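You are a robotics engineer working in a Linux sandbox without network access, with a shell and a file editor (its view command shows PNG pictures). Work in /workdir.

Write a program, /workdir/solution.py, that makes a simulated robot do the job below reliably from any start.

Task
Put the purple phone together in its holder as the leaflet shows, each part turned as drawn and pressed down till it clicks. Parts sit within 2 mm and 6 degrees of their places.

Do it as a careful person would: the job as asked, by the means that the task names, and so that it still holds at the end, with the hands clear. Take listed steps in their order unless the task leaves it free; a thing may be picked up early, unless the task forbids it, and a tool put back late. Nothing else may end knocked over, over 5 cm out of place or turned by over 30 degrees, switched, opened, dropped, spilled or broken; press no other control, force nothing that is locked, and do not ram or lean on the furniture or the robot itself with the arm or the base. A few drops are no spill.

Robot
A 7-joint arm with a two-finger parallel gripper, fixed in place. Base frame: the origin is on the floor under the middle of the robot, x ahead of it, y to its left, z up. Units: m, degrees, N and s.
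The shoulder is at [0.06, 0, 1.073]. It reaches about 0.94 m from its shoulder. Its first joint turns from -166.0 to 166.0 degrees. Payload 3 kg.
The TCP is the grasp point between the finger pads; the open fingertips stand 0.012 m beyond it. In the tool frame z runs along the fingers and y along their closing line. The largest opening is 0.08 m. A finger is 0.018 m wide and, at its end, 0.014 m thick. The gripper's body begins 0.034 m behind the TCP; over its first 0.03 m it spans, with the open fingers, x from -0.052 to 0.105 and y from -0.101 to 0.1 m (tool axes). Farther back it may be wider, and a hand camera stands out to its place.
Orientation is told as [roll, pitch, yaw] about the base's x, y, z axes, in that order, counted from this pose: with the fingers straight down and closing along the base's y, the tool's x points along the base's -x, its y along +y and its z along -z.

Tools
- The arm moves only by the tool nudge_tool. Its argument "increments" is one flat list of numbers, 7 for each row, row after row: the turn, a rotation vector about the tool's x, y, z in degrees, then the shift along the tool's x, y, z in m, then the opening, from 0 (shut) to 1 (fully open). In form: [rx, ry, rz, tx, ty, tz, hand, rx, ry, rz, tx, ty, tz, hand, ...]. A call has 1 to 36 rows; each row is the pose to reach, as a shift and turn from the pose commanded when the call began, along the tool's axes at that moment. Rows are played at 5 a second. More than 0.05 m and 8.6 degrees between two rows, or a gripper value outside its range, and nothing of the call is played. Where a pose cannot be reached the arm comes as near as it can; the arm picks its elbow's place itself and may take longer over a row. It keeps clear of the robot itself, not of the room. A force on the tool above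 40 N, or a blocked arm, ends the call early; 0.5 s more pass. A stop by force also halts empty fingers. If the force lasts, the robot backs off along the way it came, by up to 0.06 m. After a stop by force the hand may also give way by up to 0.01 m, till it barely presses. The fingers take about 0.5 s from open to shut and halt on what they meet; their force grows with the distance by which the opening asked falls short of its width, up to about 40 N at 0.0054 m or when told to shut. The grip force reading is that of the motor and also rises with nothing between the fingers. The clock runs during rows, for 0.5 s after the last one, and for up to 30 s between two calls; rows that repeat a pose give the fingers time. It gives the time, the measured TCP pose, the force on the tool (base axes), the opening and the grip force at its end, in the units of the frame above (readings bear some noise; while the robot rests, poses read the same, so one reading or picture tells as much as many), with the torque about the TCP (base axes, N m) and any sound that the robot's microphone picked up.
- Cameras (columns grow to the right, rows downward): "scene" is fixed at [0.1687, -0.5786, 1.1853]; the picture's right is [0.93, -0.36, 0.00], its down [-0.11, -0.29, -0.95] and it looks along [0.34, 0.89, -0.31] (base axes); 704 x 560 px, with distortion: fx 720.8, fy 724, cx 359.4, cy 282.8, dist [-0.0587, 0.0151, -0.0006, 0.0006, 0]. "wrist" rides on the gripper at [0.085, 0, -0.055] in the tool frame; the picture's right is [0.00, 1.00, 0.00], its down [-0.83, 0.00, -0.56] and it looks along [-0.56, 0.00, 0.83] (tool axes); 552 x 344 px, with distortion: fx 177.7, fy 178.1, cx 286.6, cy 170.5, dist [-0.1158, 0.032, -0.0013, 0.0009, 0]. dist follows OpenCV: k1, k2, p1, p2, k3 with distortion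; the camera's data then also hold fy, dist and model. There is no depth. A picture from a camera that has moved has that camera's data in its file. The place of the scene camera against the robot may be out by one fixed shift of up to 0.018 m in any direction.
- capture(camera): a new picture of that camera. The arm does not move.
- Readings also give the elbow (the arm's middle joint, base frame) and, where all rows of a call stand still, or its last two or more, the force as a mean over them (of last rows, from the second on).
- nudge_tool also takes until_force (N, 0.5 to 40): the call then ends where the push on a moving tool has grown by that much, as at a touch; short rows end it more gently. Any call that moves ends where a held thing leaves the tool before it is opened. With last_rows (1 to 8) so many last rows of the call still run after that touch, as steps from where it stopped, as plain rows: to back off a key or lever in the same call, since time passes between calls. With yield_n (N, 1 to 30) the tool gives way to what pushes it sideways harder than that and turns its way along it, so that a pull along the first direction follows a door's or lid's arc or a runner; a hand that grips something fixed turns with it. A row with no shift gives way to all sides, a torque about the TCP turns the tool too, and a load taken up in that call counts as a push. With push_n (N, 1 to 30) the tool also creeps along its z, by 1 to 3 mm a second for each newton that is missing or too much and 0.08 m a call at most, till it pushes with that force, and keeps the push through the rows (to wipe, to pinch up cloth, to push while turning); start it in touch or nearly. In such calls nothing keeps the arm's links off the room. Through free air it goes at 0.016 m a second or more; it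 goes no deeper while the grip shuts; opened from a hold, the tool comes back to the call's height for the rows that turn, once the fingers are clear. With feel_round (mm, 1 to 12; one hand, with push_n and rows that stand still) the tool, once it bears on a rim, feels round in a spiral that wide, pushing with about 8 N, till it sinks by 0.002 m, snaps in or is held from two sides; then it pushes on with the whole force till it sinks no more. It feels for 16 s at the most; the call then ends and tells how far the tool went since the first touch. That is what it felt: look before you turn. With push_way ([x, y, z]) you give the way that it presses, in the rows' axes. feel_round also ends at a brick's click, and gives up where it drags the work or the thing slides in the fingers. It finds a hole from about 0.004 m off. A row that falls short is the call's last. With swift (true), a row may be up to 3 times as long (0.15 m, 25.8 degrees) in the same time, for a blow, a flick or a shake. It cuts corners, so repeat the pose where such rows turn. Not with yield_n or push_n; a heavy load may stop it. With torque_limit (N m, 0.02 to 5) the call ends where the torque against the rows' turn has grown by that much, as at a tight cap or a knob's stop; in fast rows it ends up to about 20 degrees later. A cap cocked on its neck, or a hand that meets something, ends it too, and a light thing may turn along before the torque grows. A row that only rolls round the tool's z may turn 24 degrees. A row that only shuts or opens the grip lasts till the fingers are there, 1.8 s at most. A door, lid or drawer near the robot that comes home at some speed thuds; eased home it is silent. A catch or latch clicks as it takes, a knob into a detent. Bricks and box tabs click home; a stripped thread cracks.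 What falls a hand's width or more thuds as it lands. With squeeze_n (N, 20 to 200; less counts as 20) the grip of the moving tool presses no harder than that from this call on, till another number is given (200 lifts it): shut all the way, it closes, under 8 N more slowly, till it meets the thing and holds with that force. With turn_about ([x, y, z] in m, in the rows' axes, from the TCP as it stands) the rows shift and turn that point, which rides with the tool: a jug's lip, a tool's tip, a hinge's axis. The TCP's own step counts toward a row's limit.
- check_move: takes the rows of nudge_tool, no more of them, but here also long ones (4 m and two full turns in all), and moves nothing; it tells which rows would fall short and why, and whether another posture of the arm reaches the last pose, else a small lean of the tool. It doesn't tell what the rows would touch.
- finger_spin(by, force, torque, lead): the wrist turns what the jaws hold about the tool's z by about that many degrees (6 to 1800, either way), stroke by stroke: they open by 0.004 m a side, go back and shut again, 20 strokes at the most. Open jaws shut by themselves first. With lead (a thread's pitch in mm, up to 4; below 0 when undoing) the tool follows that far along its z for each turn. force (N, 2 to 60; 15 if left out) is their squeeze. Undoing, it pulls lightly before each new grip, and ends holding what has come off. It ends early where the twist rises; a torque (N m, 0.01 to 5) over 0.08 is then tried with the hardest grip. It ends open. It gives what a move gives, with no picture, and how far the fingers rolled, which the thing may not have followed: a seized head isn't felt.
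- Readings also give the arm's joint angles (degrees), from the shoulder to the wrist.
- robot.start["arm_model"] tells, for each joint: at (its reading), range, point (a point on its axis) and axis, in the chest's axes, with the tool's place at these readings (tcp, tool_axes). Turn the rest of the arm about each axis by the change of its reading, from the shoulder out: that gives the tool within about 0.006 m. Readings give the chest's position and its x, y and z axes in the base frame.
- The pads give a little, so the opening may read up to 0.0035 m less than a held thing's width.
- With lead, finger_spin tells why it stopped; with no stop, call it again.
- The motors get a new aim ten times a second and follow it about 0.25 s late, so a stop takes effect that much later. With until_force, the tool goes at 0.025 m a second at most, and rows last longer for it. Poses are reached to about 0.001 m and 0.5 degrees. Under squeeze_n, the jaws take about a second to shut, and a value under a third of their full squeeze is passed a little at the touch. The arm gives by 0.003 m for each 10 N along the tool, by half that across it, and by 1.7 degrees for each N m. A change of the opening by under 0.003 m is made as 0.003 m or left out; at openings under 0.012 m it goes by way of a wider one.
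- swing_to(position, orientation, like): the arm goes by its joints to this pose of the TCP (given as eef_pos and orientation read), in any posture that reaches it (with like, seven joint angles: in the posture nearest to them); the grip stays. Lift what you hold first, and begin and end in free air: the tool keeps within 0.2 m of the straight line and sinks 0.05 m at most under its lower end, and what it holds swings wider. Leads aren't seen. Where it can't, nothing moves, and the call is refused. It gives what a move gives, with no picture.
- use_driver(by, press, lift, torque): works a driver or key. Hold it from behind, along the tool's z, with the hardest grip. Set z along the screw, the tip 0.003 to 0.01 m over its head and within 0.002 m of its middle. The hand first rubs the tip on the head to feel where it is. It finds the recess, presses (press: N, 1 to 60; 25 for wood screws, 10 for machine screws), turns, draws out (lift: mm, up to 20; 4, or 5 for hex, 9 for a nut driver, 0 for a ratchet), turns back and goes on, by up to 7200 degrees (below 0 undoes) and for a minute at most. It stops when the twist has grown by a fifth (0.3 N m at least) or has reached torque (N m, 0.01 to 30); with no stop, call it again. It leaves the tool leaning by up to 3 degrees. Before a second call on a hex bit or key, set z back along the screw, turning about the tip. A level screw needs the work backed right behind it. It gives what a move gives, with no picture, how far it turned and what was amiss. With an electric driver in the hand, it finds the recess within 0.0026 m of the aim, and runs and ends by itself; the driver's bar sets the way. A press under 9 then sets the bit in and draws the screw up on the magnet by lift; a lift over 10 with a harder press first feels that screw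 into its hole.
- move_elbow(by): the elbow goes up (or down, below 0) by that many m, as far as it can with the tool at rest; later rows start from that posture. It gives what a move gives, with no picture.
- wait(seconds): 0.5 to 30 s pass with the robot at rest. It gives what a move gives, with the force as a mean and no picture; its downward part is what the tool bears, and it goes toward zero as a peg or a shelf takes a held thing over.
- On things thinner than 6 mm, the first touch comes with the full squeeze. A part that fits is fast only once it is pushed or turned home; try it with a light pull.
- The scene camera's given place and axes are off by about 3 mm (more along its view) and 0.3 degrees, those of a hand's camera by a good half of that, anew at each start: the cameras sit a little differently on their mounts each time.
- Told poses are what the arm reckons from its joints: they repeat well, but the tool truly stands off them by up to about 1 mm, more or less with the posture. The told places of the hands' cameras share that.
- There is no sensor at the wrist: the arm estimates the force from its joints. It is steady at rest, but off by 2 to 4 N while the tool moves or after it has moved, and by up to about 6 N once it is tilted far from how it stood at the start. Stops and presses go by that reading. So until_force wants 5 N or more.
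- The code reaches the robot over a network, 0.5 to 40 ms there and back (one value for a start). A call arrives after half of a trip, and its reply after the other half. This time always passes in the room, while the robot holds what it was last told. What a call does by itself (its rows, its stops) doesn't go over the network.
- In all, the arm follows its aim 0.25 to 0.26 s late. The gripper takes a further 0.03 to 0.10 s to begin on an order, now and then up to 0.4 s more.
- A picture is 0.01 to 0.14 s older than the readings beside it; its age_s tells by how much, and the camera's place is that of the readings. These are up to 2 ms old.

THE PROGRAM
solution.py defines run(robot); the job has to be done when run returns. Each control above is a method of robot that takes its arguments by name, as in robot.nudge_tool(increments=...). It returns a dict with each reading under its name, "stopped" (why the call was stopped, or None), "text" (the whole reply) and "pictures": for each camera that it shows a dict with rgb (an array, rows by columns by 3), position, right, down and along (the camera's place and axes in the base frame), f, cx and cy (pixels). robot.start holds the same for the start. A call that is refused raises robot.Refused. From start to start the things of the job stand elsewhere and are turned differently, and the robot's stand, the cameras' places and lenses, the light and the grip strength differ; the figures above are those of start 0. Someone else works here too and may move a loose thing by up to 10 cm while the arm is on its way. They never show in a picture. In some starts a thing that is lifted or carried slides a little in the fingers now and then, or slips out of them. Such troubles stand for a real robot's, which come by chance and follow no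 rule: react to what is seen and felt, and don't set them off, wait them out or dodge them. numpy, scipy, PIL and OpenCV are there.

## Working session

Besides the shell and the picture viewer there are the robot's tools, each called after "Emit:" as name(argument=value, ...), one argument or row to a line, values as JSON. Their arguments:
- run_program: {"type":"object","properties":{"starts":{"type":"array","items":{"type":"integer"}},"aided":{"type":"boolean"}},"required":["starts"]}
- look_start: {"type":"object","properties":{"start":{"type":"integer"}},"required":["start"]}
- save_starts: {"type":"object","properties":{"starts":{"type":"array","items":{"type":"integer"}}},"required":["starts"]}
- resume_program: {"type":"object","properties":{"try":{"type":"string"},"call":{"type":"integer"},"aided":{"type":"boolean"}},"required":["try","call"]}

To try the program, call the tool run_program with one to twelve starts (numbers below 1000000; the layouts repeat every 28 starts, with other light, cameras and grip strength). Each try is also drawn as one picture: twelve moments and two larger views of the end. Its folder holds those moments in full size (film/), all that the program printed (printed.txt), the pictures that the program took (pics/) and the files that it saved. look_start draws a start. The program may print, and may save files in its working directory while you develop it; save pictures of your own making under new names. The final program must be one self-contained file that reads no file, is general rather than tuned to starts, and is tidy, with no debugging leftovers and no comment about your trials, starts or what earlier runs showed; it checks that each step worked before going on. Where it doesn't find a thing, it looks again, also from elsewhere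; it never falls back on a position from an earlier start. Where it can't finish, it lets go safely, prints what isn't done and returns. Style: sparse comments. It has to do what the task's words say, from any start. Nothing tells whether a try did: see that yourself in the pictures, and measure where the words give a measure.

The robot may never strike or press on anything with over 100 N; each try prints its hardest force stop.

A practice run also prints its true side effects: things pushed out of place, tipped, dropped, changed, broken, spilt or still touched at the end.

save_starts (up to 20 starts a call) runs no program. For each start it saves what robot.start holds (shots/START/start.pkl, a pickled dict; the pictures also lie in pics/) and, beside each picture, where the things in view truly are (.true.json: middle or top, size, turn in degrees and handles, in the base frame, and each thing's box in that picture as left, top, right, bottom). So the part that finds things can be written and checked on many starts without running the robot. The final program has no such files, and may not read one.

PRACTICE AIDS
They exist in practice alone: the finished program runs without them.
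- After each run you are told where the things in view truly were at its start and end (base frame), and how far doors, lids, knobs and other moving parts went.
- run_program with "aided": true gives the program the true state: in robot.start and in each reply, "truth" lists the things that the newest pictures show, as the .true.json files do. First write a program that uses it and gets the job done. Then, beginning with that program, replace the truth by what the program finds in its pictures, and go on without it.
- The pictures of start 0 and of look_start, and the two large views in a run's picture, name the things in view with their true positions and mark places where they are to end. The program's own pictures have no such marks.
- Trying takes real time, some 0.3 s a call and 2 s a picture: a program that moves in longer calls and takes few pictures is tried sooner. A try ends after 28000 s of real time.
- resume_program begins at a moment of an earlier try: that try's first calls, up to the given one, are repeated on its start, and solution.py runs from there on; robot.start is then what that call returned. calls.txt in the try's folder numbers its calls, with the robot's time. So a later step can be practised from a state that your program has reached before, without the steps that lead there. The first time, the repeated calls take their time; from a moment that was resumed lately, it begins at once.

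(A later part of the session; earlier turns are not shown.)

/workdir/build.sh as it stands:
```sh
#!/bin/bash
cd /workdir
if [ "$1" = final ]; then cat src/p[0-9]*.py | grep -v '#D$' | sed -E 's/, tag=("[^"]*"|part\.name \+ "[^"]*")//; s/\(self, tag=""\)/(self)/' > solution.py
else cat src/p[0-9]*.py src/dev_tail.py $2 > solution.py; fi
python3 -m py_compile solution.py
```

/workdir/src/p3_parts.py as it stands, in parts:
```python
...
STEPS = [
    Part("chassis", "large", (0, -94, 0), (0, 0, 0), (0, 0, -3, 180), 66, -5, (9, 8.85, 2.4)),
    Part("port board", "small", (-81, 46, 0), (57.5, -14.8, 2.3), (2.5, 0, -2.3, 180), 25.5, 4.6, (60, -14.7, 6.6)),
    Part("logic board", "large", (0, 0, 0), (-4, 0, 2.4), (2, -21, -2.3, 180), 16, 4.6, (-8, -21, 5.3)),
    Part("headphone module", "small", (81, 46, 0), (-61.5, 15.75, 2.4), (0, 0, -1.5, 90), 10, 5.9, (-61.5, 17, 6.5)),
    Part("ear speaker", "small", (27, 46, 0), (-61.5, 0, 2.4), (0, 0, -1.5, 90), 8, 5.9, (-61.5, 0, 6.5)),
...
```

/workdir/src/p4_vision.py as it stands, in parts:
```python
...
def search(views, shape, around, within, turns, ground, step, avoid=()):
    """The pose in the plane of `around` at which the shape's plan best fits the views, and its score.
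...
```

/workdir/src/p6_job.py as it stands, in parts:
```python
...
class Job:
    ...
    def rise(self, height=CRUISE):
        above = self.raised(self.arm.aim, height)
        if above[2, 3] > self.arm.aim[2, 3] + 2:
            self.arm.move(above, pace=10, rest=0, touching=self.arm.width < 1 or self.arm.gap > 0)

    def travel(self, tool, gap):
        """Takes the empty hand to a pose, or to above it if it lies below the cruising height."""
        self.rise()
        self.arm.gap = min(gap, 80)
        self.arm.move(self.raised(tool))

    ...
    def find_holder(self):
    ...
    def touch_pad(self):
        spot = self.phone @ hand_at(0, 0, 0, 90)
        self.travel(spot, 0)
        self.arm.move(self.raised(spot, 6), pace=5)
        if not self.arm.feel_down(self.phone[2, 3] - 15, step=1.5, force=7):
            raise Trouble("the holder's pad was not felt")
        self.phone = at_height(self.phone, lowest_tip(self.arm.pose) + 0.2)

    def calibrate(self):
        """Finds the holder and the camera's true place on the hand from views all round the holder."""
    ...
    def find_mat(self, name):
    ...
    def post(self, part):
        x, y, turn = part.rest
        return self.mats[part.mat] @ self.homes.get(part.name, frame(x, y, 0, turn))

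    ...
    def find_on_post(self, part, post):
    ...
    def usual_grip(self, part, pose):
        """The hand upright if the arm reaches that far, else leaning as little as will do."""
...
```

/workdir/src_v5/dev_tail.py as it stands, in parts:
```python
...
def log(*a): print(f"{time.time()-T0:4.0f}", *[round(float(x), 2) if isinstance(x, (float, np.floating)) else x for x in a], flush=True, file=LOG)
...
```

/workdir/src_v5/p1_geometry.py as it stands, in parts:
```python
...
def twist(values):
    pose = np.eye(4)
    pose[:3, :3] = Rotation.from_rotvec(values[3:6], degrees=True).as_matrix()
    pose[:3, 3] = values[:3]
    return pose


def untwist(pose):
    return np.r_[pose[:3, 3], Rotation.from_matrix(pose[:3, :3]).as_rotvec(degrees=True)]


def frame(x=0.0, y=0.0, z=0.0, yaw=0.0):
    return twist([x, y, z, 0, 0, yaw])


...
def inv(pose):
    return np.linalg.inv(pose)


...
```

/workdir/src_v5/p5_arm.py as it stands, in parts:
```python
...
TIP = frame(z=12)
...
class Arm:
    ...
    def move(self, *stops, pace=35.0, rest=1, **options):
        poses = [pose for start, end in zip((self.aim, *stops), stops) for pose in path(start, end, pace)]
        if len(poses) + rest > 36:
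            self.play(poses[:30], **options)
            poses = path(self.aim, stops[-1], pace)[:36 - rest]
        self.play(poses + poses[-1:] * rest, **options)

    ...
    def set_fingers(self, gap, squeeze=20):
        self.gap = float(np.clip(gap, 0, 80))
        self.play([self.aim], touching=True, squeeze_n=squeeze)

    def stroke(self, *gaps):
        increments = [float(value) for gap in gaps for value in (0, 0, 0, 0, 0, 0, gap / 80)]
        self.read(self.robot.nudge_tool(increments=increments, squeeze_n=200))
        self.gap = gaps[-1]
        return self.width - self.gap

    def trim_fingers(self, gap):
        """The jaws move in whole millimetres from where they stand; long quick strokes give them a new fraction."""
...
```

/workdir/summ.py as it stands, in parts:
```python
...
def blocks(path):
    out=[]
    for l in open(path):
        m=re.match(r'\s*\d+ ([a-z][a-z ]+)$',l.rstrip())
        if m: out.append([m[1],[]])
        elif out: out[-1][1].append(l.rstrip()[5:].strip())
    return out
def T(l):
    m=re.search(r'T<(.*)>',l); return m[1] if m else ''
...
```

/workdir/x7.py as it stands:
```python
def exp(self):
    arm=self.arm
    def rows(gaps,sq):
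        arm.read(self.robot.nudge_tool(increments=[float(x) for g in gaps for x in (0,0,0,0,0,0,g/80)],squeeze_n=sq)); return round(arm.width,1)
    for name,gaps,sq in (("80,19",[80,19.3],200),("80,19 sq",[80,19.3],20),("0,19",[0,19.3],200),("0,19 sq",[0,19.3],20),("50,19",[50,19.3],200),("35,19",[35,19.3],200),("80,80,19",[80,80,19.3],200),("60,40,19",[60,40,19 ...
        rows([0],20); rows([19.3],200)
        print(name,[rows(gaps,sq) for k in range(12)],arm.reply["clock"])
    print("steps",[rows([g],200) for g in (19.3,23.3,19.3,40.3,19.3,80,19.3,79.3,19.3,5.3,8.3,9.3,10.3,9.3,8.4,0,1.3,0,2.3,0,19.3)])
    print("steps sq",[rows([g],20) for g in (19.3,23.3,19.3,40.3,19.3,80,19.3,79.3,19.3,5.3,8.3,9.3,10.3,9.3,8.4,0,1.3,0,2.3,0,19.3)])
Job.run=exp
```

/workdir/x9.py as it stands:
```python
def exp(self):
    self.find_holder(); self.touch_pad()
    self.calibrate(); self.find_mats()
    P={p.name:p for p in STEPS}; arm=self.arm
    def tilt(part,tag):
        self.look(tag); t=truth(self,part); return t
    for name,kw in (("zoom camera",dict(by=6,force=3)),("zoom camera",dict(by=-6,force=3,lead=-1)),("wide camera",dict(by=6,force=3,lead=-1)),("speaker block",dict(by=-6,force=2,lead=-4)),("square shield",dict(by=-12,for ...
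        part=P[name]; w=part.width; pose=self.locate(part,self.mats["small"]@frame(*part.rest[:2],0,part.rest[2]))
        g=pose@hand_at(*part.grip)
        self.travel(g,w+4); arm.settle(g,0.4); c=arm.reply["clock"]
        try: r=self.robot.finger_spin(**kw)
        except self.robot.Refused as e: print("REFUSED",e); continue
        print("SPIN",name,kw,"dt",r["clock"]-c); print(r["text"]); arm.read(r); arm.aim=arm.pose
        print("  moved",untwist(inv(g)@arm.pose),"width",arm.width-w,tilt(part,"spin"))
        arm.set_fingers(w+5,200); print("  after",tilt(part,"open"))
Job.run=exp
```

```bash
cd /workdir && cat > t12.py <<'EOF'
import glob,re,collections,sys,numpy as np
R=[]
for f in glob.glob('runs/057*/log.txt'):
    last=None
    for l in open(f):
        w=l.split()
        if len(w)>1 and w[1]=='TRIAL':
            v=list(map(float,w[5:15]))
            if v[9]==0: last=0
            R.append([abs(v[4]-last),v[1],v[5],v[7],w[2]=='memory']); last=v[4]
R=np.array(R)
for lo,hi in ((0,.15),(.15,.3),(.3,.5),(.5,.8),(.8,1.3),(1.3,9)):
  for l0,l1 in ((-1,.45),(.45,9)):
    a=R[(R[:,0]>=lo)&(R[:,0]<hi)&(R[:,1]>=l0)&(R[:,1]<l1)]; ok=a[:,2]<=25
    print(lo,hi,'land',l0,l1,'n',len(a),'s1flip',(~ok).sum(),'s1>3',(a[:,2]>3).sum(),'s2flip',(a[ok,3]>25).sum(),'>13',(a[ok,3]>13).sum(),'>3 %.0f%%'%(100*(a[ok,3]>3).mean()))
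from summ import blocks,T
D=collections.defaultdict(list)
for d in sorted(glob.glob('runs/048*')+glob.glob('runs/055*')):
    for name,lines in blocks(d+'/log.txt'):
        prev=None
        for l in lines:
            if l.startswith('gripped') and prev and prev.startswith('refine') and T(l) and T(prev):
                a,b=np.array(T(prev).split()[:3],float),np.array(T(l).split()[:3],float)
                if np.abs(b-a).max()<2.5: D[name].append(np.r_[a,b-a])
            if not l.startswith('settle'): prev=l
np.set_printoptions(precision=2,suppress=True)
for n,v in D.items(): v=np.array(v); print('%-17s'%n,len(v),'err mean',v[:,:2].mean(0),'sd',v[:,:2].std(0),'shift mean',v[:,3:5].mean(0),'mean|.|',np.abs(v[:,3:5]).mean(0))
EOF
python3 t12.py
```

```text
0 0.15 land -1 0.45 n 59 s1flip 0 s1>3 1 s2flip 0 >13 1 >3 36%
0 0.15 land 0.45 9 n 233 s1flip 1 s1>3 1 s2flip 3 >13 6 >3 62%
0.15 0.3 land -1 0.45 n 66 s1flip 0 s1>3 0 s2flip 1 >13 1 >3 38%
0.15 0.3 land 0.45 9 n 196 s1flip 0 s1>3 0 s2flip 0 >13 6 >3 66%
0.3 0.5 land -1 0.45 n 51 s1flip 0 s1>3 0 s2flip 0 >13 0 >3 37%
0.3 0.5 land 0.45 9 n 159 s1flip 0 s1>3 0 s2flip 3 >13 11 >3 63%
0.5 0.8 land -1 0.45 n 51 s1flip 1 s1>3 4 s2flip 0 >13 0 >3 40%
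0.5 0.8 land 0.45 9 n 183 s1flip 4 s1>3 4 s2flip 1 >13 9 >3 67%
0.8 1.3 land -1 0.45 n 23 s1flip 0 s1>3 1 s2flip 0 >13 0 >3 35%
0.8 1.3 land 0.45 9 n 99 s1flip 0 s1>3 0 s2flip 4 >13 9 >3 61%
1.3 9 land -1 0.45 n 1 s1flip 0 s1>3 0 s2flip 0 >13 0 >3 0%
1.3 9 land 0.45 9 n 7 s1flip 0 s1>3 0 s2flip 0 >13 0 >3 29%
chassis           25 err mean [ 0.06 -0.01] sd [0.62 0.45] shift mean [0.03 0.01] mean|.| [0.16 0.34]
port board        24 err mean [-0.14  0.19] sd [0.65 0.51] shift mean [-0.04 -0.02] mean|.| [0.4  0.35]
logic board       24 err mean [-0.05  0.1 ] sd [0.57 0.51] shift mean [-0.   -0.25] mean|.| [0.11 0.38]
headphone module  22 err mean [ 0.05 -0.06] sd [0.62 0.69] shift mean [-0.25 -0.  ] mean|.| [0.49 0.15]
ear speaker       24 err mean [ 0.06 -0.23] sd [0.61 0.57] shift mean [-0.13  0.21] mean|.| [0.46 0.29]
selfie camera     24 err mean [-0.13 -0.2 ] sd [0.69 0.57] shift mean [0.07 0.03] mean|.| [0.47 0.2 ]
coin motor        24 err mean [0.04 0.04] sd [0.68 0.49] shift mean [0.04 0.05] mean|.| [0.2  0.37]
speaker block     24 err mean [0.03 0.03] sd [0.59 0.47] shift mean [ 0.18 -0.12] mean|.| [0.18 0.44]
square shield     23 err mean [ 0.11 -0.02] sd [0.53 0.48] shift mean [-0.05 -0.08] mean|.| [0.13 0.4 ]
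zoom camera       24 err mean [0.07 0.  ] sd [0.67 0.59] shift mean [0.09 0.04] mean|.| [0.13 0.39]
wide camera       24 err mean [-0.19 -0.3 ] sd [0.6  0.63] shift mean [0.11 0.12] mean|.| [0.53 0.45]
memory card       22 err mean [-0.07  0.03] sd [0.6 0.5] shift mean [ 0.04 -0.1 ] mean|.| [0.12 0.33]
micro sim         24 err mean [-0.15  0.05] sd [0.6  0.57] shift mean [ 0.06 -0.07] mean|.| [0.29 0.44]
long shield       21 err mean [0.01 0.04] sd [0.68 0.52] shift mean [-0.04 -0.05] mean|.| [0.15 0.48]
link board        19 err mean [ 0.   -0.18] sd [0.73 0.76] shift mean [-0.05 -0.06] mean|.| [0.25 0.37]
pouch battery     18 err mean [ 0.16 -0.02] sd [0.69 0.56] shift mean [-0.05 -0.05] mean|.| [0.23 0.32]
```

```bash
cd /workdir && cat > t12.py <<'EOF'
import glob,re,collections,sys,numpy as np
R=[]
for f in glob.glob('runs/056*/log.txt'):
    k=0; st=None; prev=0
    for l in open(f):
        w=l.split()
        if w[1]=='refine': k=0
        if w[1]=='settle': st=np.array(re.search(r'\[(.*)\]',l)[1].split(),float)
        if w[1]=='TRIAL':
            v=list(map(float,w[4:9])); R.append([k,*v]); 
            if v[2]>3 or v[3]>13: print(k,l.strip()[5:],st)
            k+=1
R=np.array(R)
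for k in range(4):
    a=R[R[:,0]==k]; print(k,len(a),'s1>3',(a[:,3]>3).sum(),'flip',(a[:,4]>25).sum(),'>13',(a[:,4]>13).sum(),'>3 %.2f'%(a[:,4]>3).mean())
EOF
python3 t12.py
```

```text
0 RIAL link F 0.1 -1.3 0 15 0 [0. 0. 0.] 0.0 [-0.22  0.27 -0.26 -0.2   0.2   0.03]
3 RIAL link F 0.3 -1.3 0 15 0 [0. 1. 0.] -1.0 [ 0.11 -0.08 -0.26 -0.1   0.   -0.11]
1 RIAL link B 0.3 -1.3 0 15 0 [0. 1. 0.] 0.0 [0.02 0.   0.04 0.1  0.   0.04]
0 RIAL link D 0.2 -1.3 0 18 0 [-1. -1.  0.] -2.0 [ 0.08 -0.42 -0.14  0.    0.2  -0.05]
0 RIAL link B 0.1 -1.3 0 15 0 [1. 1. 0.] 1.0 [ 0.02  0.09  0.35 -0.1  -0.1  -0.02]
3 RIAL link B 0.1 -1.3 0 15 0 [ 0. -1.  0.] 1.0 [ 0.25 -0.35 -0.15 -0.3   0.1  -0.08]
0 RIAL link F 0.3 -1.3 0 15 0 [0. 0. 0.] 1.0 [-0.21 -0.28 -0.05  0.   -0.1   0.02]
3 RIAL link C 0.5 -1.3 0 15 0 [0. 0. 0.] 2.0 [ 0.15  0.02 -0.24  0.    0.2  -0.06]
0 RIAL memory C 0.2 -3.4 69 125 180 [-1.  1.  0.] 0.0 [ 0.02  0.39  0.05  0.1   0.1  -0.13]
1 RIAL micro B 0.2 -3.5 74 87 102 [-5. -4. -2.] 0.0 [ 0.2   0.27 -0.2   0.1  -0.   -0.22]
2 RIAL link D 0.3 -1.2 0 15 0 [0. 0. 0.] 1.0 [-0.11 -0.13  0.18  0.    0.2  -0.05]
1 RIAL link C 0.4 -0.8 64 64 63 [ 7. -1. -4.] 1.0 [ 0.11  0.4   0.35  0.1  -0.1   0.31]
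0 RIAL link C 0.3 -4.5 45 66 55 [ 2. -3.  6.] 0.0 [-0.31  0.08 -0.23  0.    0.1  -0.22]
3 RIAL memory D 0.0 -1.1 6 6 2 [1. 0. 0.] 2.0 [ 0.09 -0.24 -0.06 -0.1   0.1  -0.1 ]
2 RIAL memory C 0.2 -2.8 105 91 81 [ 6.  1. -3.] 0.0 [ 0.04 -0.   -0.11 -0.    0.   -0.08]
3 RIAL micro D 0.0 -1.1 4 4 0 [1. 0. 0.] 1.0 [ 0.36 -0.12 -0.09 -0.2  -0.1  -0.01]
3 RIAL link D 0.3 -1.3 0 19 0 [-1.  0.  0.] 0.0 [-0.07 -0.39 -0.4  -0.1   0.3   0.16]
1 RIAL link D 0.4 -3.4 64 65 44 [-1. -2.  3.] 0.0 [ 0.41 -0.33  0.2  -0.4  -0.2   0.04]
0 RIAL memory B 0.2 -3.4 59 121 144 [1. 1. 4.] 0.0 [0.24 0.08 0.27 0.1  0.   0.08]
1 RIAL link D 0.3 -3.5 0 113 128 [ 2. -1.  4.] 1.0 [-0.04 -0.04 -0.4   0.2   0.2   0.16]
2 RIAL memory B 0.3 -3.5 0 58 0 [-1.  1.  0.] 0.0 [-0.01 -0.15 -0.75  0.1  -0.1  -0.02]
3 RIAL memory D 0.2 -4.5 0 129 152 [ 1. -1.  4.] 179.0 [ 0.22 -0.29  0.01 -0.    0.1   0.11]
0 RIAL link F 0.2 -1.7 0 21 0 [0. 0. 0.] 1.0 [-0.02 -0.13  0.16  0.3   0.1  -0.05]
3 RIAL link F 0.2 -4.5 0 111 121 [-1. -4.  7.] 151.0 [ 0.06 -0.2  -0.33  0.1   0.1  -0.05]
0 RIAL memory F 0.3 -1.6 0 14 0 [0. 1. 0.] 1.0 [ 0.24  0.12  0.17 -0.   -0.1  -0.16]
0 148 s1>3 3 flip 3 >13 9 >3 0.41
1 143 s1>3 3 flip 4 >13 5 >3 0.29
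2 134 s1>3 1 flip 2 >13 3 >3 0.37
3 130 s1>3 2 flip 2 >13 6 >3 0.32
```

```bash
cd /workdir && cat > x28.py <<'EOF'
def tilt_now(name):
    t = [t for t in TRUTH.get("now") or [] if t["name"].endswith(name)]
    return (t[0]["tilt"], np.array(t[0]["centre"]) * 1000, t[0]["yaw"]) if t else (999, np.zeros(3), 0)
def centre_on(arm, tool, width, side):
    play = (arm.width - width) / 2
    arm.move(tool @ frame(0, side * (play + 1)), pace=1, rest=2)
    target = aim = tool @ frame(0, (inv(tool) @ arm.pose)[1, 3] - side * play)
    for attempt in range(12):
        arm.move(aim, pace=10, rest=2)
        err = untwist(inv(target) @ arm.pose)
        if abs(err[1]) < 0.1 + 0.01 * attempt and np.abs(err[:3]).max() < 0.6: break
        aim = target @ TIP @ twist(arm.dice.normal(0, [0.05, 0.05, 0.15, 0.12, 0.12, 0.06])) @ inv(TIP)
    return attempt, err[1]
def xrun(s):
    s.find_holder(); s.touch_pad(); s.calibrate(); s.find_mat("small")
    rng = np.random.default_rng(int(abs(s.mount[0, 3]) * 1e5)); arm = s.arm
    P = {p.name: p for p in STEPS}
    for name in ("link board", "memory card"):
        part = P[name]; post = s.post(part); alive = True
        for block in range(6):
            pose = s.find_on_post(part, post)
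            if pose is None: log("LOST", name); break
            if block == 0: home = pose
            base = s.usual_grip(part, pose); base = base @ frame(0, (inv(base) @ home)[1, 3])
            for k in range(9):
                tool = base @ frame(*rng.normal(0, 0.2, 2), 0, rng.normal(0, 0.5)); t0 = tilt_now(name)
                s.travel(tool, round(part.width) + 5); arm.trim_fingers(part.width + 5.27); arm.move(tool, pace=10)
                n, err = centre_on(arm, tool, part.width, (-1) ** k); ta = tilt_now(name)
                arm.stroke(arm.width - 5); w1 = arm.width; t1 = tilt_now(name); arm.set_fingers(0); w2 = arm.width; t2 = tilt_now(name)
                arm.set_fingers(max(12.5, arm.width + 5)); t3 = tilt_now(name)
                log("TRIAL", name.split()[0], "C", "%.1f %.1f" % (w1 - part.width, w2 - part.width), t1[0], t2[0], t3[0], "pre", ta[0], n, err)
                if t3[0] > 5: alive = False; break
                if abs((inv(base)[:3, :3] @ (t3[1] - pose[:3, 3]))[0]) > 2: break
            arm.stroke(part.width + 12); s.rise()
            if not alive: break
Job.run = xrun
EOF
./build.sh dev x28.py; cat > t13.py <<'EOF'
import glob,re,collections,sys,numpy as np
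D=collections.defaultdict(list)
for f in glob.glob(f'runs/{sys.argv[1]}*/log.txt'):
    for l in open(f):
        w=l.split()
        if len(w)>1 and w[1]=='TRIAL':
            D[w[2],w[3]].append([float(x) for x in w[4:9]+w[10:13]])
            if float(w[7])>25 or float(w[8])>5 or float(w[6])>3: print(f[5:16],l.strip())
        elif 'LOST' in l or 'CRASH' in l: print(f,l[:300])
for k in sorted(D):
    a=np.array(D[k]); print(k,len(a),'flip',(a[:,3]>25).sum(),'t>13',(a[:,3]>13).sum(),'t>3',(a[:,3]>3).sum(),'stage1 t>3',(a[:,2]>3).sum(),'w2 %.2f'%np.median(a[:,1]),'tries %.1f err %.2f'%(a[:,6].mean(),np.abs(a[:,7]).mean()))
EOF
```

```text
(no output)
```

Emit:
run_program(
  starts=[1,3,4,5,10,12,8,9],
  aided=true,
)

```text
start 1: the program ran to its end; ended at 2332 s after 1920 calls; force stops 0; side effects: none; picture: runs/058_start1/film.png
truly, at the start (base frame, m): phone chassis middle [0.473, 0.525, 0.755], turned -95.0 degrees; logic board middle [0.567, 0.516, 0.753], turned -95.0 degrees; port board middle [0.652, 0.129, 0.753], turned -86.0 degrees; selfie camera middle [0.656, 0.076, 0.753], turned -86.0 degrees; ear speaker middle [0.66, 0.022, 0.753], turned -86.0 degrees; headphone module middle [0.665, -0.032, 0.753], turned -86.0 degrees; speaker block middle [0.602, 0.126, 0.754], turned -86.0 degrees; coin motor middle [0.606, 0.072, 0.753], turned -86.0 degrees; wide camera middle [0.611, 0.018, 0.753], turned -86.0 degrees; zoom camera middle [0.615, -0.036, 0.753], turned -86.0 degrees; square shield middle [0.55, 0.121, 0.752], turned -86.0 degrees; long shield middle [0.555, 0.068, 0.752], turned -86.0 degrees; micro sim middle [0.559, 0.014, 0.751], turned -86.0 degrees; memory card middle [0.563, -0.04, 0.751], turned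 -86.0 degrees; link board middle [0.499, 0.117, 0.752], turned -86.0 degrees; pouch battery middle [0.716, 0.107, 0.753], turned -86.0 degrees
truly, at the end (base frame, m): phone chassis middle [0.473, 0.525, 0.755], turned -95.0 degrees; logic board middle [0.567, 0.516, 0.753], turned -95.0 degrees; port board middle [0.652, 0.129, 0.753], turned -85.0 degrees; selfie camera middle [0.656, 0.075, 0.753], turned -85.0 degrees; ear speaker middle [0.661, 0.021, 0.753], turned -85.0 degrees; headphone module middle [0.665, -0.033, 0.753], turned -85.0 degrees; speaker block middle [0.602, 0.125, 0.754], turned -86.0 degrees; coin motor middle [0.606, 0.071, 0.753], turned -85.0 degrees; wide camera middle [0.611, 0.017, 0.753], turned -85.0 degrees; zoom camera middle [0.615, -0.037, 0.753], turned -85.0 degrees; square shield middle [0.55, 0.121, 0.752], turned -85.0 degrees; long shield middle [0.555, 0.067, 0.752], turned -85.0 degrees; micro sim middle [0.559, 0.013, 0.751], turned -85.0 degrees; memory card middle [0.563, -0.04, 0.751], turned -87.0 degrees; link board middle [0.535, 0.103, 0.744], turned -2.0 degrees; pouch battery middle [0.716, 0.107, 0.753], turned -85.0 degrees

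start 3: the program ran to its end; ended at 1168 s after 907 calls; force stops 0; side effects: none; picture: runs/058_start3/film.png
truly, at the start (base frame, m): phone chassis middle [0.499, 0.538, 0.755], turned -88.0 degrees; logic board middle [0.593, 0.541, 0.753], turned -88.0 degrees; port board middle [0.621, 0.145, 0.753], turned -97.0 degrees; selfie camera middle [0.615, 0.092, 0.753], turned -97.0 degrees; ear speaker middle [0.609, 0.038, 0.753], turned -97.0 degrees; headphone module middle [0.603, -0.016, 0.753], turned -97.0 degrees; speaker block middle [0.572, 0.151, 0.754], turned -97.0 degrees; coin motor middle [0.565, 0.097, 0.753], turned -97.0 degrees; wide camera middle [0.559, 0.044, 0.753], turned -97.0 degrees; zoom camera middle [0.553, -0.01, 0.753], turned -97.0 degrees; square shield middle [0.52, 0.157, 0.752], turned -97.0 degrees; long shield middle [0.514, 0.103, 0.752], turned -97.0 degrees; micro sim middle [0.508, 0.05, 0.751], turned -97.0 degrees; memory card middle [0.502, -0.004, 0.751], turned -97.0 degrees; link board middle [0.468, 0.163, 0.752], turned -97.0 degrees; pouch battery middle [0.68, 0.112, 0.753], turned -97.0 degrees
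truly, at the end (base frame, m): phone chassis middle [0.499, 0.538, 0.755], turned -88.0 degrees; logic board middle [0.593, 0.541, 0.753], turned -88.0 degrees; selfie camera middle [0.615, 0.092, 0.753], turned -97.0 degrees; ear speaker middle [0.609, 0.039, 0.753], turned -97.0 degrees; headphone module middle [0.602, -0.015, 0.753], turned -96.0 degrees; speaker block middle [0.572, 0.152, 0.754], turned -97.0 degrees; wide camera middle [0.559, 0.045, 0.753], turned -97.0 degrees; zoom camera middle [0.553, -0.009, 0.753], turned -97.0 degrees; square shield middle [0.52, 0.158, 0.752], turned -97.0 degrees; long shield middle [0.514, 0.104, 0.752], turned -97.0 degrees; micro sim middle [0.507, 0.051, 0.751], turned -97.0 degrees; memory card middle [0.501, -0.003, 0.751], turned -95.0 degrees; link board middle [0.467, 0.157, 0.75], turned -97.0 degrees; pouch battery middle [0.68, 0.112, 0.753], turned -97.0 degrees; charging coil middle [0.667, 0.005, 0.752], turned -97.0 degrees; antenna cover middle [0.462, 0.11, 0.754], turned -7.0 degrees

start 4: the program ran to its end; ended at 272 s after 195 calls; force stops 0; side effects: none; picture: runs/058_start4/film.png
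truly, at the start (base frame, m): phone chassis middle [-0.002, 0.665, 0.755], turned -37.0 degrees; logic board middle [0.054, 0.74, 0.753], turned -37.0 degrees; port board middle [0.342, 0.496, 0.753], turned -57.0 degrees; selfie camera middle [0.371, 0.451, 0.753], turned -57.0 degrees; ear speaker middle [0.4, 0.406, 0.753], turned -57.0 degrees; headphone module middle [0.43, 0.36, 0.753], turned -57.0 degrees; speaker block middle [0.3, 0.469, 0.754], turned -57.0 degrees; coin motor middle [0.329, 0.424, 0.753], turned -57.0 degrees; wide camera middle [0.358, 0.378, 0.753], turned -57.0 degrees; zoom camera middle [0.388, 0.333, 0.753], turned -57.0 degrees; square shield middle [0.256, 0.441, 0.752], turned -57.0 degrees; long shield middle [0.285, 0.395, 0.752], turned -57.0 degrees; micro sim middle [0.315, 0.35, 0.751], turned -57.0 degrees; memory card middle [0.344, 0.305, 0.751], turned -57.0 degrees; link board middle [0.212, 0.412, 0.752], turned -57.0 degrees; pouch battery middle [0.408, 0.507, 0.753], turned -57.0 degrees
truly, at the end (base frame, m): phone chassis middle [-0.002, 0.665, 0.755], turned -37.0 degrees; logic board middle [0.054, 0.74, 0.753], turned -37.0 degrees; port board middle [0.341, 0.496, 0.753], turned -57.0 degrees; selfie camera middle [0.37, 0.451, 0.753], turned -57.0 degrees; ear speaker middle [0.399, 0.405, 0.753], turned -57.0 degrees; headphone module middle [0.428, 0.36, 0.753], turned -57.0 degrees; speaker block middle [0.299, 0.469, 0.754], turned -57.0 degrees; coin motor middle [0.328, 0.424, 0.753], turned -57.0 degrees; wide camera middle [0.357, 0.378, 0.753], turned -57.0 degrees; zoom camera middle [0.386, 0.333, 0.753], turned -57.0 degrees; square shield middle [0.255, 0.441, 0.752], turned -57.0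 degrees; long shield middle [0.284, 0.396, 0.752], turned -57.0 degrees; micro sim middle [0.313, 0.35, 0.751], turned -57.0 degrees; memory card middle [0.342, 0.305, 0.751], turned -57.0 degrees; link board middle [0.207, 0.419, 0.75], turned 122.0 degrees; pouch battery middle [0.407, 0.507, 0.753], turned -57.0 degrees

start 5: the program ran to its end; ended at 267 s after 199 calls; force stops 0; side effects: none; picture: runs/058_start5/film.png
truly, at the start (base frame, m): phone chassis middle [0.05, 0.674, 0.755], turned -32.0 degrees; logic board middle [0.099, 0.754, 0.753], turned -32.0 degrees; port board middle [0.353, 0.502, 0.753], turned -45.0 degrees; selfie camera middle [0.391, 0.463, 0.753], turned -45.0 degrees; ear speaker middle [0.428, 0.425, 0.753], turned -45.0 degrees; headphone module middle [0.466, 0.386, 0.753], turned -45.0 degrees; speaker block middle [0.317, 0.467, 0.754], turned -45.0 degrees; coin motor middle [0.355, 0.428, 0.753], turned -45.0 degrees; wide camera middle [0.393, 0.39, 0.753], turned -45.0 degrees; zoom camera middle [0.431, 0.351, 0.753], turned -45.0 degrees; square shield middle [0.28, 0.43, 0.752], turned -45.0 degrees; long shield middle [0.318, 0.392, 0.752], turned -45.0 degrees; micro sim middle [0.356, 0.353, 0.751], turned -45.0 degrees; memory card middle [0.394, 0.315, 0.751], turned -45.0 degrees; link board middle [0.243, 0.394, 0.752], turned -45.0 degrees; pouch battery middle [0.416, 0.526, 0.753], turned -45.0 degrees
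truly, at the end (base frame, m): phone chassis middle [0.05, 0.674, 0.755], turned -32.0 degrees; logic board middle [0.099, 0.754, 0.753], turned -32.0 degrees; selfie camera middle [0.391, 0.462, 0.753], turned -45.0 degrees; ear speaker middle [0.429, 0.424, 0.753], turned -45.0 degrees; headphone module middle [0.466, 0.385, 0.753], turned -46.0 degrees; speaker block middle [0.317, 0.466, 0.754], turned -46.0 degrees; coin motor middle [0.355, 0.427, 0.753], turned -46.0 degrees; wide camera middle [0.393, 0.389, 0.753], turned -46.0 degrees; zoom camera middle [0.431, 0.35, 0.753], turned -46.0 degrees; square shield middle [0.28, 0.429, 0.752], turned -45.0 degrees; long shield middle [0.318, 0.391, 0.752], turned -46.0 degrees; micro sim middle [0.356, 0.352, 0.751], turned -45.0 degrees; memory card middle [0.39, 0.311, 0.748], turned -45.0 degrees; link board middle [0.239, 0.399, 0.75], turned -44.0 degrees; pouch battery middle [0.416, 0.525, 0.753], turned -45.0 degrees; charging coil middle [0.492, 0.448, 0.752], turned -45.0 degrees

start 10: the program ran to its end; ended at 530 s after 405 calls; force stops 0; side effects: none; picture: runs/058_start10/film.png
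truly, at the start (base frame, m): phone chassis middle [0.477, 0.511, 0.755], turned -93.0 degrees; logic board middle [0.571, 0.507, 0.753], turned -93.0 degrees; port board middle [0.639, 0.173, 0.753], turned -85.0 degrees; selfie camera middle [0.643, 0.119, 0.753], turned -85.0 degrees; ear speaker middle [0.648, 0.065, 0.753], turned -85.0 degrees; headphone module middle [0.653, 0.011, 0.753], turned -85.0 degrees; speaker block middle [0.589, 0.168, 0.754], turned -85.0 degrees; coin motor middle [0.593, 0.114, 0.753], turned -85.0 degrees; wide camera middle [0.598, 0.061, 0.753], turned -85.0 degrees; zoom camera middle [0.603, 0.007, 0.753], turned -85.0 degrees; square shield middle [0.537, 0.164, 0.752], turned -85.0 degrees; long shield middle [0.542, 0.11, 0.752], turned -85.0 degrees; micro sim middle [0.546, 0.056, 0.751], turned -85.0 degrees; memory card middle [0.551, 0.002, 0.751], turned -85.0 degrees; link board middle [0.485, 0.159, 0.752], turned -85.0 degrees; pouch battery middle [0.703, 0.151, 0.753], turned -85.0 degrees
truly, at the end (base frame, m): phone chassis middle [0.477, 0.511, 0.755], turned -93.0 degrees; logic board middle [0.571, 0.507, 0.753], turned -93.0 degrees; selfie camera middle [0.644, 0.118, 0.753], turned -85.0 degrees; ear speaker middle [0.649, 0.064, 0.753], turned -85.0 degrees; headphone module middle [0.654, 0.011, 0.753], turned -84.0 degrees; speaker block middle [0.589, 0.167, 0.754], turned -85.0 degrees; coin motor middle [0.594, 0.113, 0.753], turned -85.0 degrees; wide camera middle [0.599, 0.06, 0.753], turned -85.0 degrees; zoom camera middle [0.604, 0.006, 0.753], turned -85.0 degrees; square shield middle [0.538, 0.162, 0.752], turned -85.0 degrees; long shield middle [0.543, 0.108, 0.752], turned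 -85.0 degrees; micro sim middle [0.548, 0.055, 0.751], turned -85.0 degrees; memory card middle [0.554, 0.001, 0.751], turned -85.0 degrees; link board middle [0.496, 0.167, 0.748], turned -115.0 degrees; pouch battery middle [0.703, 0.151, 0.753], turned -85.0 degrees; charging coil middle [0.713, 0.043, 0.752], turned -85.0 degrees

start 12: the program ran to its end; ended at 2628 s after 2159 calls; force stops 0; side effects: none; picture: runs/058_start12/film.png
truly, at the start (base frame, m): phone chassis middle [0.449, 0.548, 0.755], turned -84.0 degrees; logic board middle [0.543, 0.557, 0.753], turned -84.0 degrees; port board middle [0.562, 0.174, 0.753], turned -90.0 degrees; selfie camera middle [0.562, 0.12, 0.753], turned -90.0 degrees; ear speaker middle [0.562, 0.066, 0.753], turned -90.0 degrees; headphone module middle [0.562, 0.012, 0.753], turned -90.0 degrees; speaker block middle [0.512, 0.174, 0.754], turned -90.0 degrees; coin motor middle [0.512, 0.12, 0.753], turned -90.0 degrees; wide camera middle [0.512, 0.066, 0.753], turned -90.0 degrees; zoom camera middle [0.512, 0.012, 0.753], turned -90.0 degrees; square shield middle [0.46, 0.174, 0.752], turned -90.0 degrees; long shield middle [0.46, 0.12, 0.752], turned -90.0 degrees; micro sim middle [0.46, 0.066, 0.751], turned -90.0 degrees; memory card middle [0.46, 0.012, 0.751], turned -90.0 degrees; link board middle [0.408, 0.174, 0.752], turned -90.0 degrees; pouch battery middle [0.624, 0.147, 0.753], turned -90.0 degrees
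truly, at the end (base frame, m): phone chassis middle [0.449, 0.548, 0.755], turned -84.0 degrees; logic board middle [0.543, 0.557, 0.753], turned -84.0 degrees; port board middle [0.562, 0.175, 0.753], turned -90.0 degrees; selfie camera middle [0.562, 0.121, 0.753], turned -90.0 degrees; ear speaker middle [0.562, 0.067, 0.753], turned -90.0 degrees; headphone module middle [0.562, 0.013, 0.753], turned -90.0 degrees; speaker block middle [0.512, 0.175, 0.754], turned -90.0 degrees; wide camera middle [0.512, 0.067, 0.753], turned -90.0 degrees; zoom camera middle [0.512, 0.012, 0.753], turned -90.0 degrees; square shield middle [0.46, 0.175, 0.752], turned -90.0 degrees; long shield middle [0.46, 0.12, 0.752], turned -90.0 degrees; micro sim middle [0.46, 0.066, 0.751], turned -90.0 degrees; memory card middle [0.46, 0.016, 0.751], turned -93.0 degrees; link board middle [0.41, 0.182, 0.75], turned -90.0 degrees; pouch battery middle [0.624, 0.148, 0.753], turned -90.0 degrees; charging coil middle [0.624, 0.04, 0.752], turned -90.0 degrees

start 8: the program ran to its end; ended at 2943 s after 2109 calls; force stops 0; side effects: none; picture: runs/058_start8/film.png
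truly, at the start (base frame, m): phone chassis middle [0.004, 0.651, 0.755], turned -36.0 degrees; logic board middle [0.058, 0.728, 0.753], turned -36.0 degrees; port board middle [0.352, 0.505, 0.753], turned -54.0 degrees; selfie camera middle [0.384, 0.461, 0.753], turned -54.0 degrees; ear speaker middle [0.416, 0.418, 0.753], turned -54.0 degrees; headphone module middle [0.448, 0.374, 0.753], turned -54.0 degrees; speaker block middle [0.312, 0.475, 0.754], turned -54.0 degrees; coin motor middle [0.344, 0.431, 0.753], turned -54.0 degrees; wide camera middle [0.376, 0.388, 0.753], turned -54.0 degrees; zoom camera middle [0.408, 0.345, 0.753], turned -54.0 degrees; square shield middle [0.27, 0.444, 0.752], turned -54.0 degrees; long shield middle [0.302, 0.4, 0.752], turned -54.0 degrees; micro sim middle [0.334, 0.357, 0.751], turned -54.0 degrees; memory card middle [0.366, 0.314, 0.751], turned -54.0 degrees; link board middle [0.228, 0.413, 0.752], turned -54.0 degrees; pouch battery middle [0.418, 0.52, 0.753], turned -54.0 degrees
truly, at the end (base frame, m): logic board middle [0.058, 0.728, 0.753], turned -36.0 degrees; selfie camera middle [0.384, 0.461, 0.753], turned -53.0 degrees; ear speaker middle [0.417, 0.418, 0.753], turned -53.0 degrees; headphone module middle [0.449, 0.375, 0.753], turned -53.0 degrees; speaker block middle [0.312, 0.475, 0.754], turned -53.0 degrees; wide camera middle [0.376, 0.388, 0.753], turned -53.0 degrees; zoom camera middle [0.409, 0.345, 0.753], turned -53.0 degrees; square shield middle [0.27, 0.444, 0.752], turned -53.0 degrees; long shield middle [0.302, 0.401, 0.752], turned -53.0 degrees; micro sim middle [0.335, 0.357, 0.751], turned -53.0 degrees; memory card middle [0.37, 0.317, 0.748], turned -53.0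 degrees; link board middle [0.233, 0.418, 0.748], turned -53.0 degrees; pouch battery middle [0.418, 0.52, 0.753], turned -53.0 degrees; charging coil middle [0.483, 0.433, 0.752], turned -53.0 degrees; antenna cover middle [0.261, 0.37, 0.754], turned 37.0 degrees; back shell middle [0.114, 0.806, 0.754], turned -36.0 degrees

start 9: the program ran to its end; ended at 582 s after 464 calls; force stops 0; side effects: none; picture: runs/058_start9/film.png
truly, at the start (base frame, m): phone chassis middle [0.009, 0.674, 0.755], turned -46.0 degrees; logic board middle [0.077, 0.739, 0.753], turned -46.0 degrees; port board middle [0.374, 0.49, 0.753], turned -50.0 degrees; selfie camera middle [0.409, 0.449, 0.753], turned -50.0 degrees; ear speaker middle [0.444, 0.408, 0.753], turned -50.0 degrees; headphone module middle [0.479, 0.367, 0.753], turned -50.0 degrees; speaker block middle [0.336, 0.458, 0.754], turned -50.0 degrees; coin motor middle [0.371, 0.417, 0.753], turned -50.0 degrees; wide camera middle [0.406, 0.375, 0.753], turned -50.0 degrees; zoom camera middle [0.441, 0.334, 0.753], turned -50.0 degrees; square shield middle [0.296, 0.424, 0.752], turned -50.0 degrees; long shield middle [0.331, 0.383, 0.752], turned -50.0 degrees; micro sim middle [0.366, 0.342, 0.751], turned -50.0 degrees; memory card middle [0.401, 0.301, 0.751], turned -50.0 degrees; link board middle [0.257, 0.39, 0.752], turned -50.0 degrees; pouch battery middle [0.439, 0.51, 0.753], turned -50.0 degrees
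truly, at the end (base frame, m): phone chassis middle [0.009, 0.674, 0.755], turned -46.0 degrees; logic board middle [0.077, 0.739, 0.753], turned -46.0 degrees; selfie camera middle [0.409, 0.45, 0.753], turned -50.0 degrees; ear speaker middle [0.444, 0.409, 0.753], turned -50.0 degrees; headphone module middle [0.479, 0.367, 0.753], turned -50.0 degrees; speaker block middle [0.336, 0.459, 0.754], turned -50.0 degrees; coin motor middle [0.371, 0.417, 0.753], turned -50.0 degrees; wide camera middle [0.406, 0.376, 0.753], turned -50.0 degrees; zoom camera middle [0.441, 0.335, 0.753], turned -50.0 degrees; square shield middle [0.296, 0.425, 0.752], turned -50.0 degrees; long shield middle [0.331, 0.384, 0.752], turned -50.0 degrees; micro sim middle [0.367, 0.343, 0.751], turned -50.0 degrees; memory card middle [0.405, 0.304, 0.748], turned -50.0 degrees; link board middle [0.253, 0.394, 0.752], turned 142.0 degrees; pouch battery middle [0.439, 0.51, 0.753], turned -50.0 degrees; charging coil middle [0.509, 0.428, 0.752], turned -50.0 degrees
```

```bash
cd /workdir && python3 t13.py 058
```

```text
058_start12 371 TRIAL link C 0.4 -4.4 46 62 49 pre 0 11 0.8
058_start10 165 TRIAL link C 0.2 -4.6 0 90 90 pre 0 11 -0.85
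058_start10 224 TRIAL memory C 0.2 -3.4 0 124 180 pre 0 1 -0.06
058_start4/ 116 TRIAL link C 0.2 -4.6 0 123 137 pre 0 1 -0.11
058_start4/ 159 TRIAL memory C 0.2 -3.4 0 126 180 pre 0 6 -0.15
058_start5/ 120 TRIAL link C 0.1 -4.6 0 62 51 pre 0 9 0.02
058_start5/ 158 TRIAL memory C 0.2 -3.3 72 85 88 pre 72 1 -0.08
058_start1/ 328 TRIAL link C 0.3 -4.4 0 180 180 pre 0 11 -0.34
058_start3/ 330 TRIAL link C 0.3 -4.5 0 71 60 pre 0 2 -0.03
058_start3/ 350 TRIAL memory C 0.2 -3.5 0 117 180 pre 0 0 0.09
058_start9/ 218 TRIAL link C 0.2 -4.5 0 108 126 pre 0 11 0.35
058_start9/ 244 TRIAL memory C 0.3 -2.8 67 87 89 pre 67 2 0.08
058_start8/ 268 TRIAL link C 0.0 -1.1 10 10 0 pre 0 0 -0.07
058_start8/ 343 TRIAL link C 0.0 -1.1 6 6 0 pre 0 3 0.13
058_start8/ 490 TRIAL link C 0.0 -1.1 10 10 0 pre 0 9 0.17
058_start8/ 526 TRIAL link C 0.0 -1.1 7 7 0 pre 0 11 0.33
058_start8/ 544 TRIAL link C 0.0 -1.1 4 4 0 pre 0 0 0.02
058_start8/ 617 TRIAL link C 0.0 -1.1 7 8 0 pre 0 5 -0.12
058_start8/ 637 TRIAL link C 0.3 -1.1 69 69 69 pre 0 9 -0.18
058_start8/ 678 TRIAL memory C 0.6 -2.8 56 86 88 pre 56 3 0.03
('link', 'C') 168 flip 8 t>13 14 t>3 108 stage1 t>3 8 w2 -1.10 tries 4.6 err 0.11
('memory', 'C') 136 flip 6 t>13 6 t>3 52 stage1 t>3 3 w2 -1.10 tries 4.9 err 0.12
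```

```bash
cd /workdir && cat > t14.py <<'EOF'
import glob,re,collections,sys,numpy as np
D=collections.defaultdict(list)
for f in glob.glob(f'runs/056*/log.txt')+glob.glob(f'runs/058*/log.txt'):
    for l in open(f):
        w=l.split()
        if len(w)>1 and w[1]=='TRIAL': D[f[5:8],w[2],w[3]].append(min(int(w[7]),22))
for k in sorted(D): print('%-26s'%str(k),' '.join('%2d'%x if x else ' .' for x in np.bincount(D[k],minlength=23)))
D=collections.defaultdict(list)
for f in glob.glob(f'runs/057*/log.txt'):
    for l in open(f):
        w=l.split()
        if len(w)>1 and w[1]=='TRIAL': D[w[2],w[4]].append(min(int(w[12]),22))
for k in sorted(D): print('%-26s'%str(k),' '.join('%2d'%x if x else ' .' for x in np.bincount(D[k],minlength=23)))
print(' '*26,' '.join('%2d'%x for x in range(23)))
EOF
python3 t14.py; for f in x5.py x6.py x7.py x8.py x9.py x10.py; do echo == $f; grep -n "cond\|CONDS\|choice" $f | head -4 | cut -c1-220; done
```

```text
('056', 'link', 'B')       14  .  .  2  .  5  .  .  1  .  2  .  1  .  .  3  .  .  .  .  .  .  .
('056', 'link', 'C')       18  1  1  1  1  5  2  4  1  3  2  2  .  1  .  1  .  .  .  .  .  .  2
('056', 'link', 'D')       24  2  1  1  1  1  1  1  1  1  .  3  2  1  .  1  .  .  1  1  .  .  2
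('056', 'link', 'F')       15  2  3  1  1  3  2  1  .  2  2  1  .  .  .  3  .  .  .  .  .  1  1
('056', 'memory', 'B')      8  9  .  1  3  3  3  .  .  .  .  .  .  .  .  .  .  .  .  .  .  .  2
('056', 'memory', 'C')     12  7  1  4  1  1  1  1  1  2  .  .  .  1  .  .  .  .  .  .  .  .  2
('056', 'memory', 'D')     12  8  1  .  2  5  3  1  3  .  .  .  .  .  .  .  .  .  .  .  .  .  1
('056', 'memory', 'F')     10 14  1  3  2  4  1  .  .  3  .  .  .  .  1  .  .  .  .  .  .  .  .
('056', 'micro', 'B')      22 16  2  5  4  6  4  .  1  .  1  .  .  .  .  .  .  .  .  .  .  .  1
('056', 'micro', 'C')      19 21  3  1  2  4  2  3  2  3  .  .  .  1  .  .  .  .  .  .  .  .  .
('056', 'micro', 'D')      30 19  4  1 10  3  2  1  3  .  .  .  .  .  .  .  .  .  .  .  .  .  .
('056', 'micro', 'F')      20 17  3  2  6  9  2  2  2  .  .  1  .  1  .  .  .  .  .  .  .  .  .
('058', 'link', 'C')       41  5  6  8 11 21 16  9  9  7  4  1  5 11  1  1  .  3  .  .  .  .  9
('058', 'memory', 'C')     38 30  9  7  9 16  5  5  2  7  .  .  .  2  .  .  .  .  .  .  .  .  6
('link', 'shut')           56  6 12 14 17 14  9 18 14 11  7  7  3  4  1  2  3  1  1  .  1  .  2
('link', 'step20')         40  4 21 24 21 23 15  7  9 12  9  8  3  3  .  .  .  .  .  .  1  .  1
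('link', 'step200')        31 19 15 25 29 31 19 16  8  6  9  8  3  6  2  2  .  .  .  .  .  .  2
('memory', 'shut')          7  3  1  .  2  5  1  1  1  6  6  2  1  3  .  .  .  .  .  .  .  .  5
('memory', 'step20')       10  5  4  1  .  4  2  4  2  4  2  1  .  .  1  2  1  .  .  .  .  .  .
('memory', 'step200')       6  2  2  5  1  4  4  4  3  4  4  2  .  1  .  1  1  .  .  .  .  .  3
('micro', 'shut')          23 15  1  4  3  8  9  6  4  5  2  4  3  4  2  1  1  .  .  .  .  .  2
('micro', 'step20')        22 21  8  4 17 14  7 11  .  5  3  1  4  1  .  1  1  .  .  .  .  1  3
('micro', 'step200')       25 23  9  8 10 14 16  7  6 10  4  2  1  .  .  .  1  .  1  .  .  .  1
                            0  1  2  3  4  5  6  7  8  9 10 11 12 13 14 15 16 17 18 19 20 21 22
== x5.py
== x6.py
== x7.py
== x8.py
== x9.py
== x10.py
```

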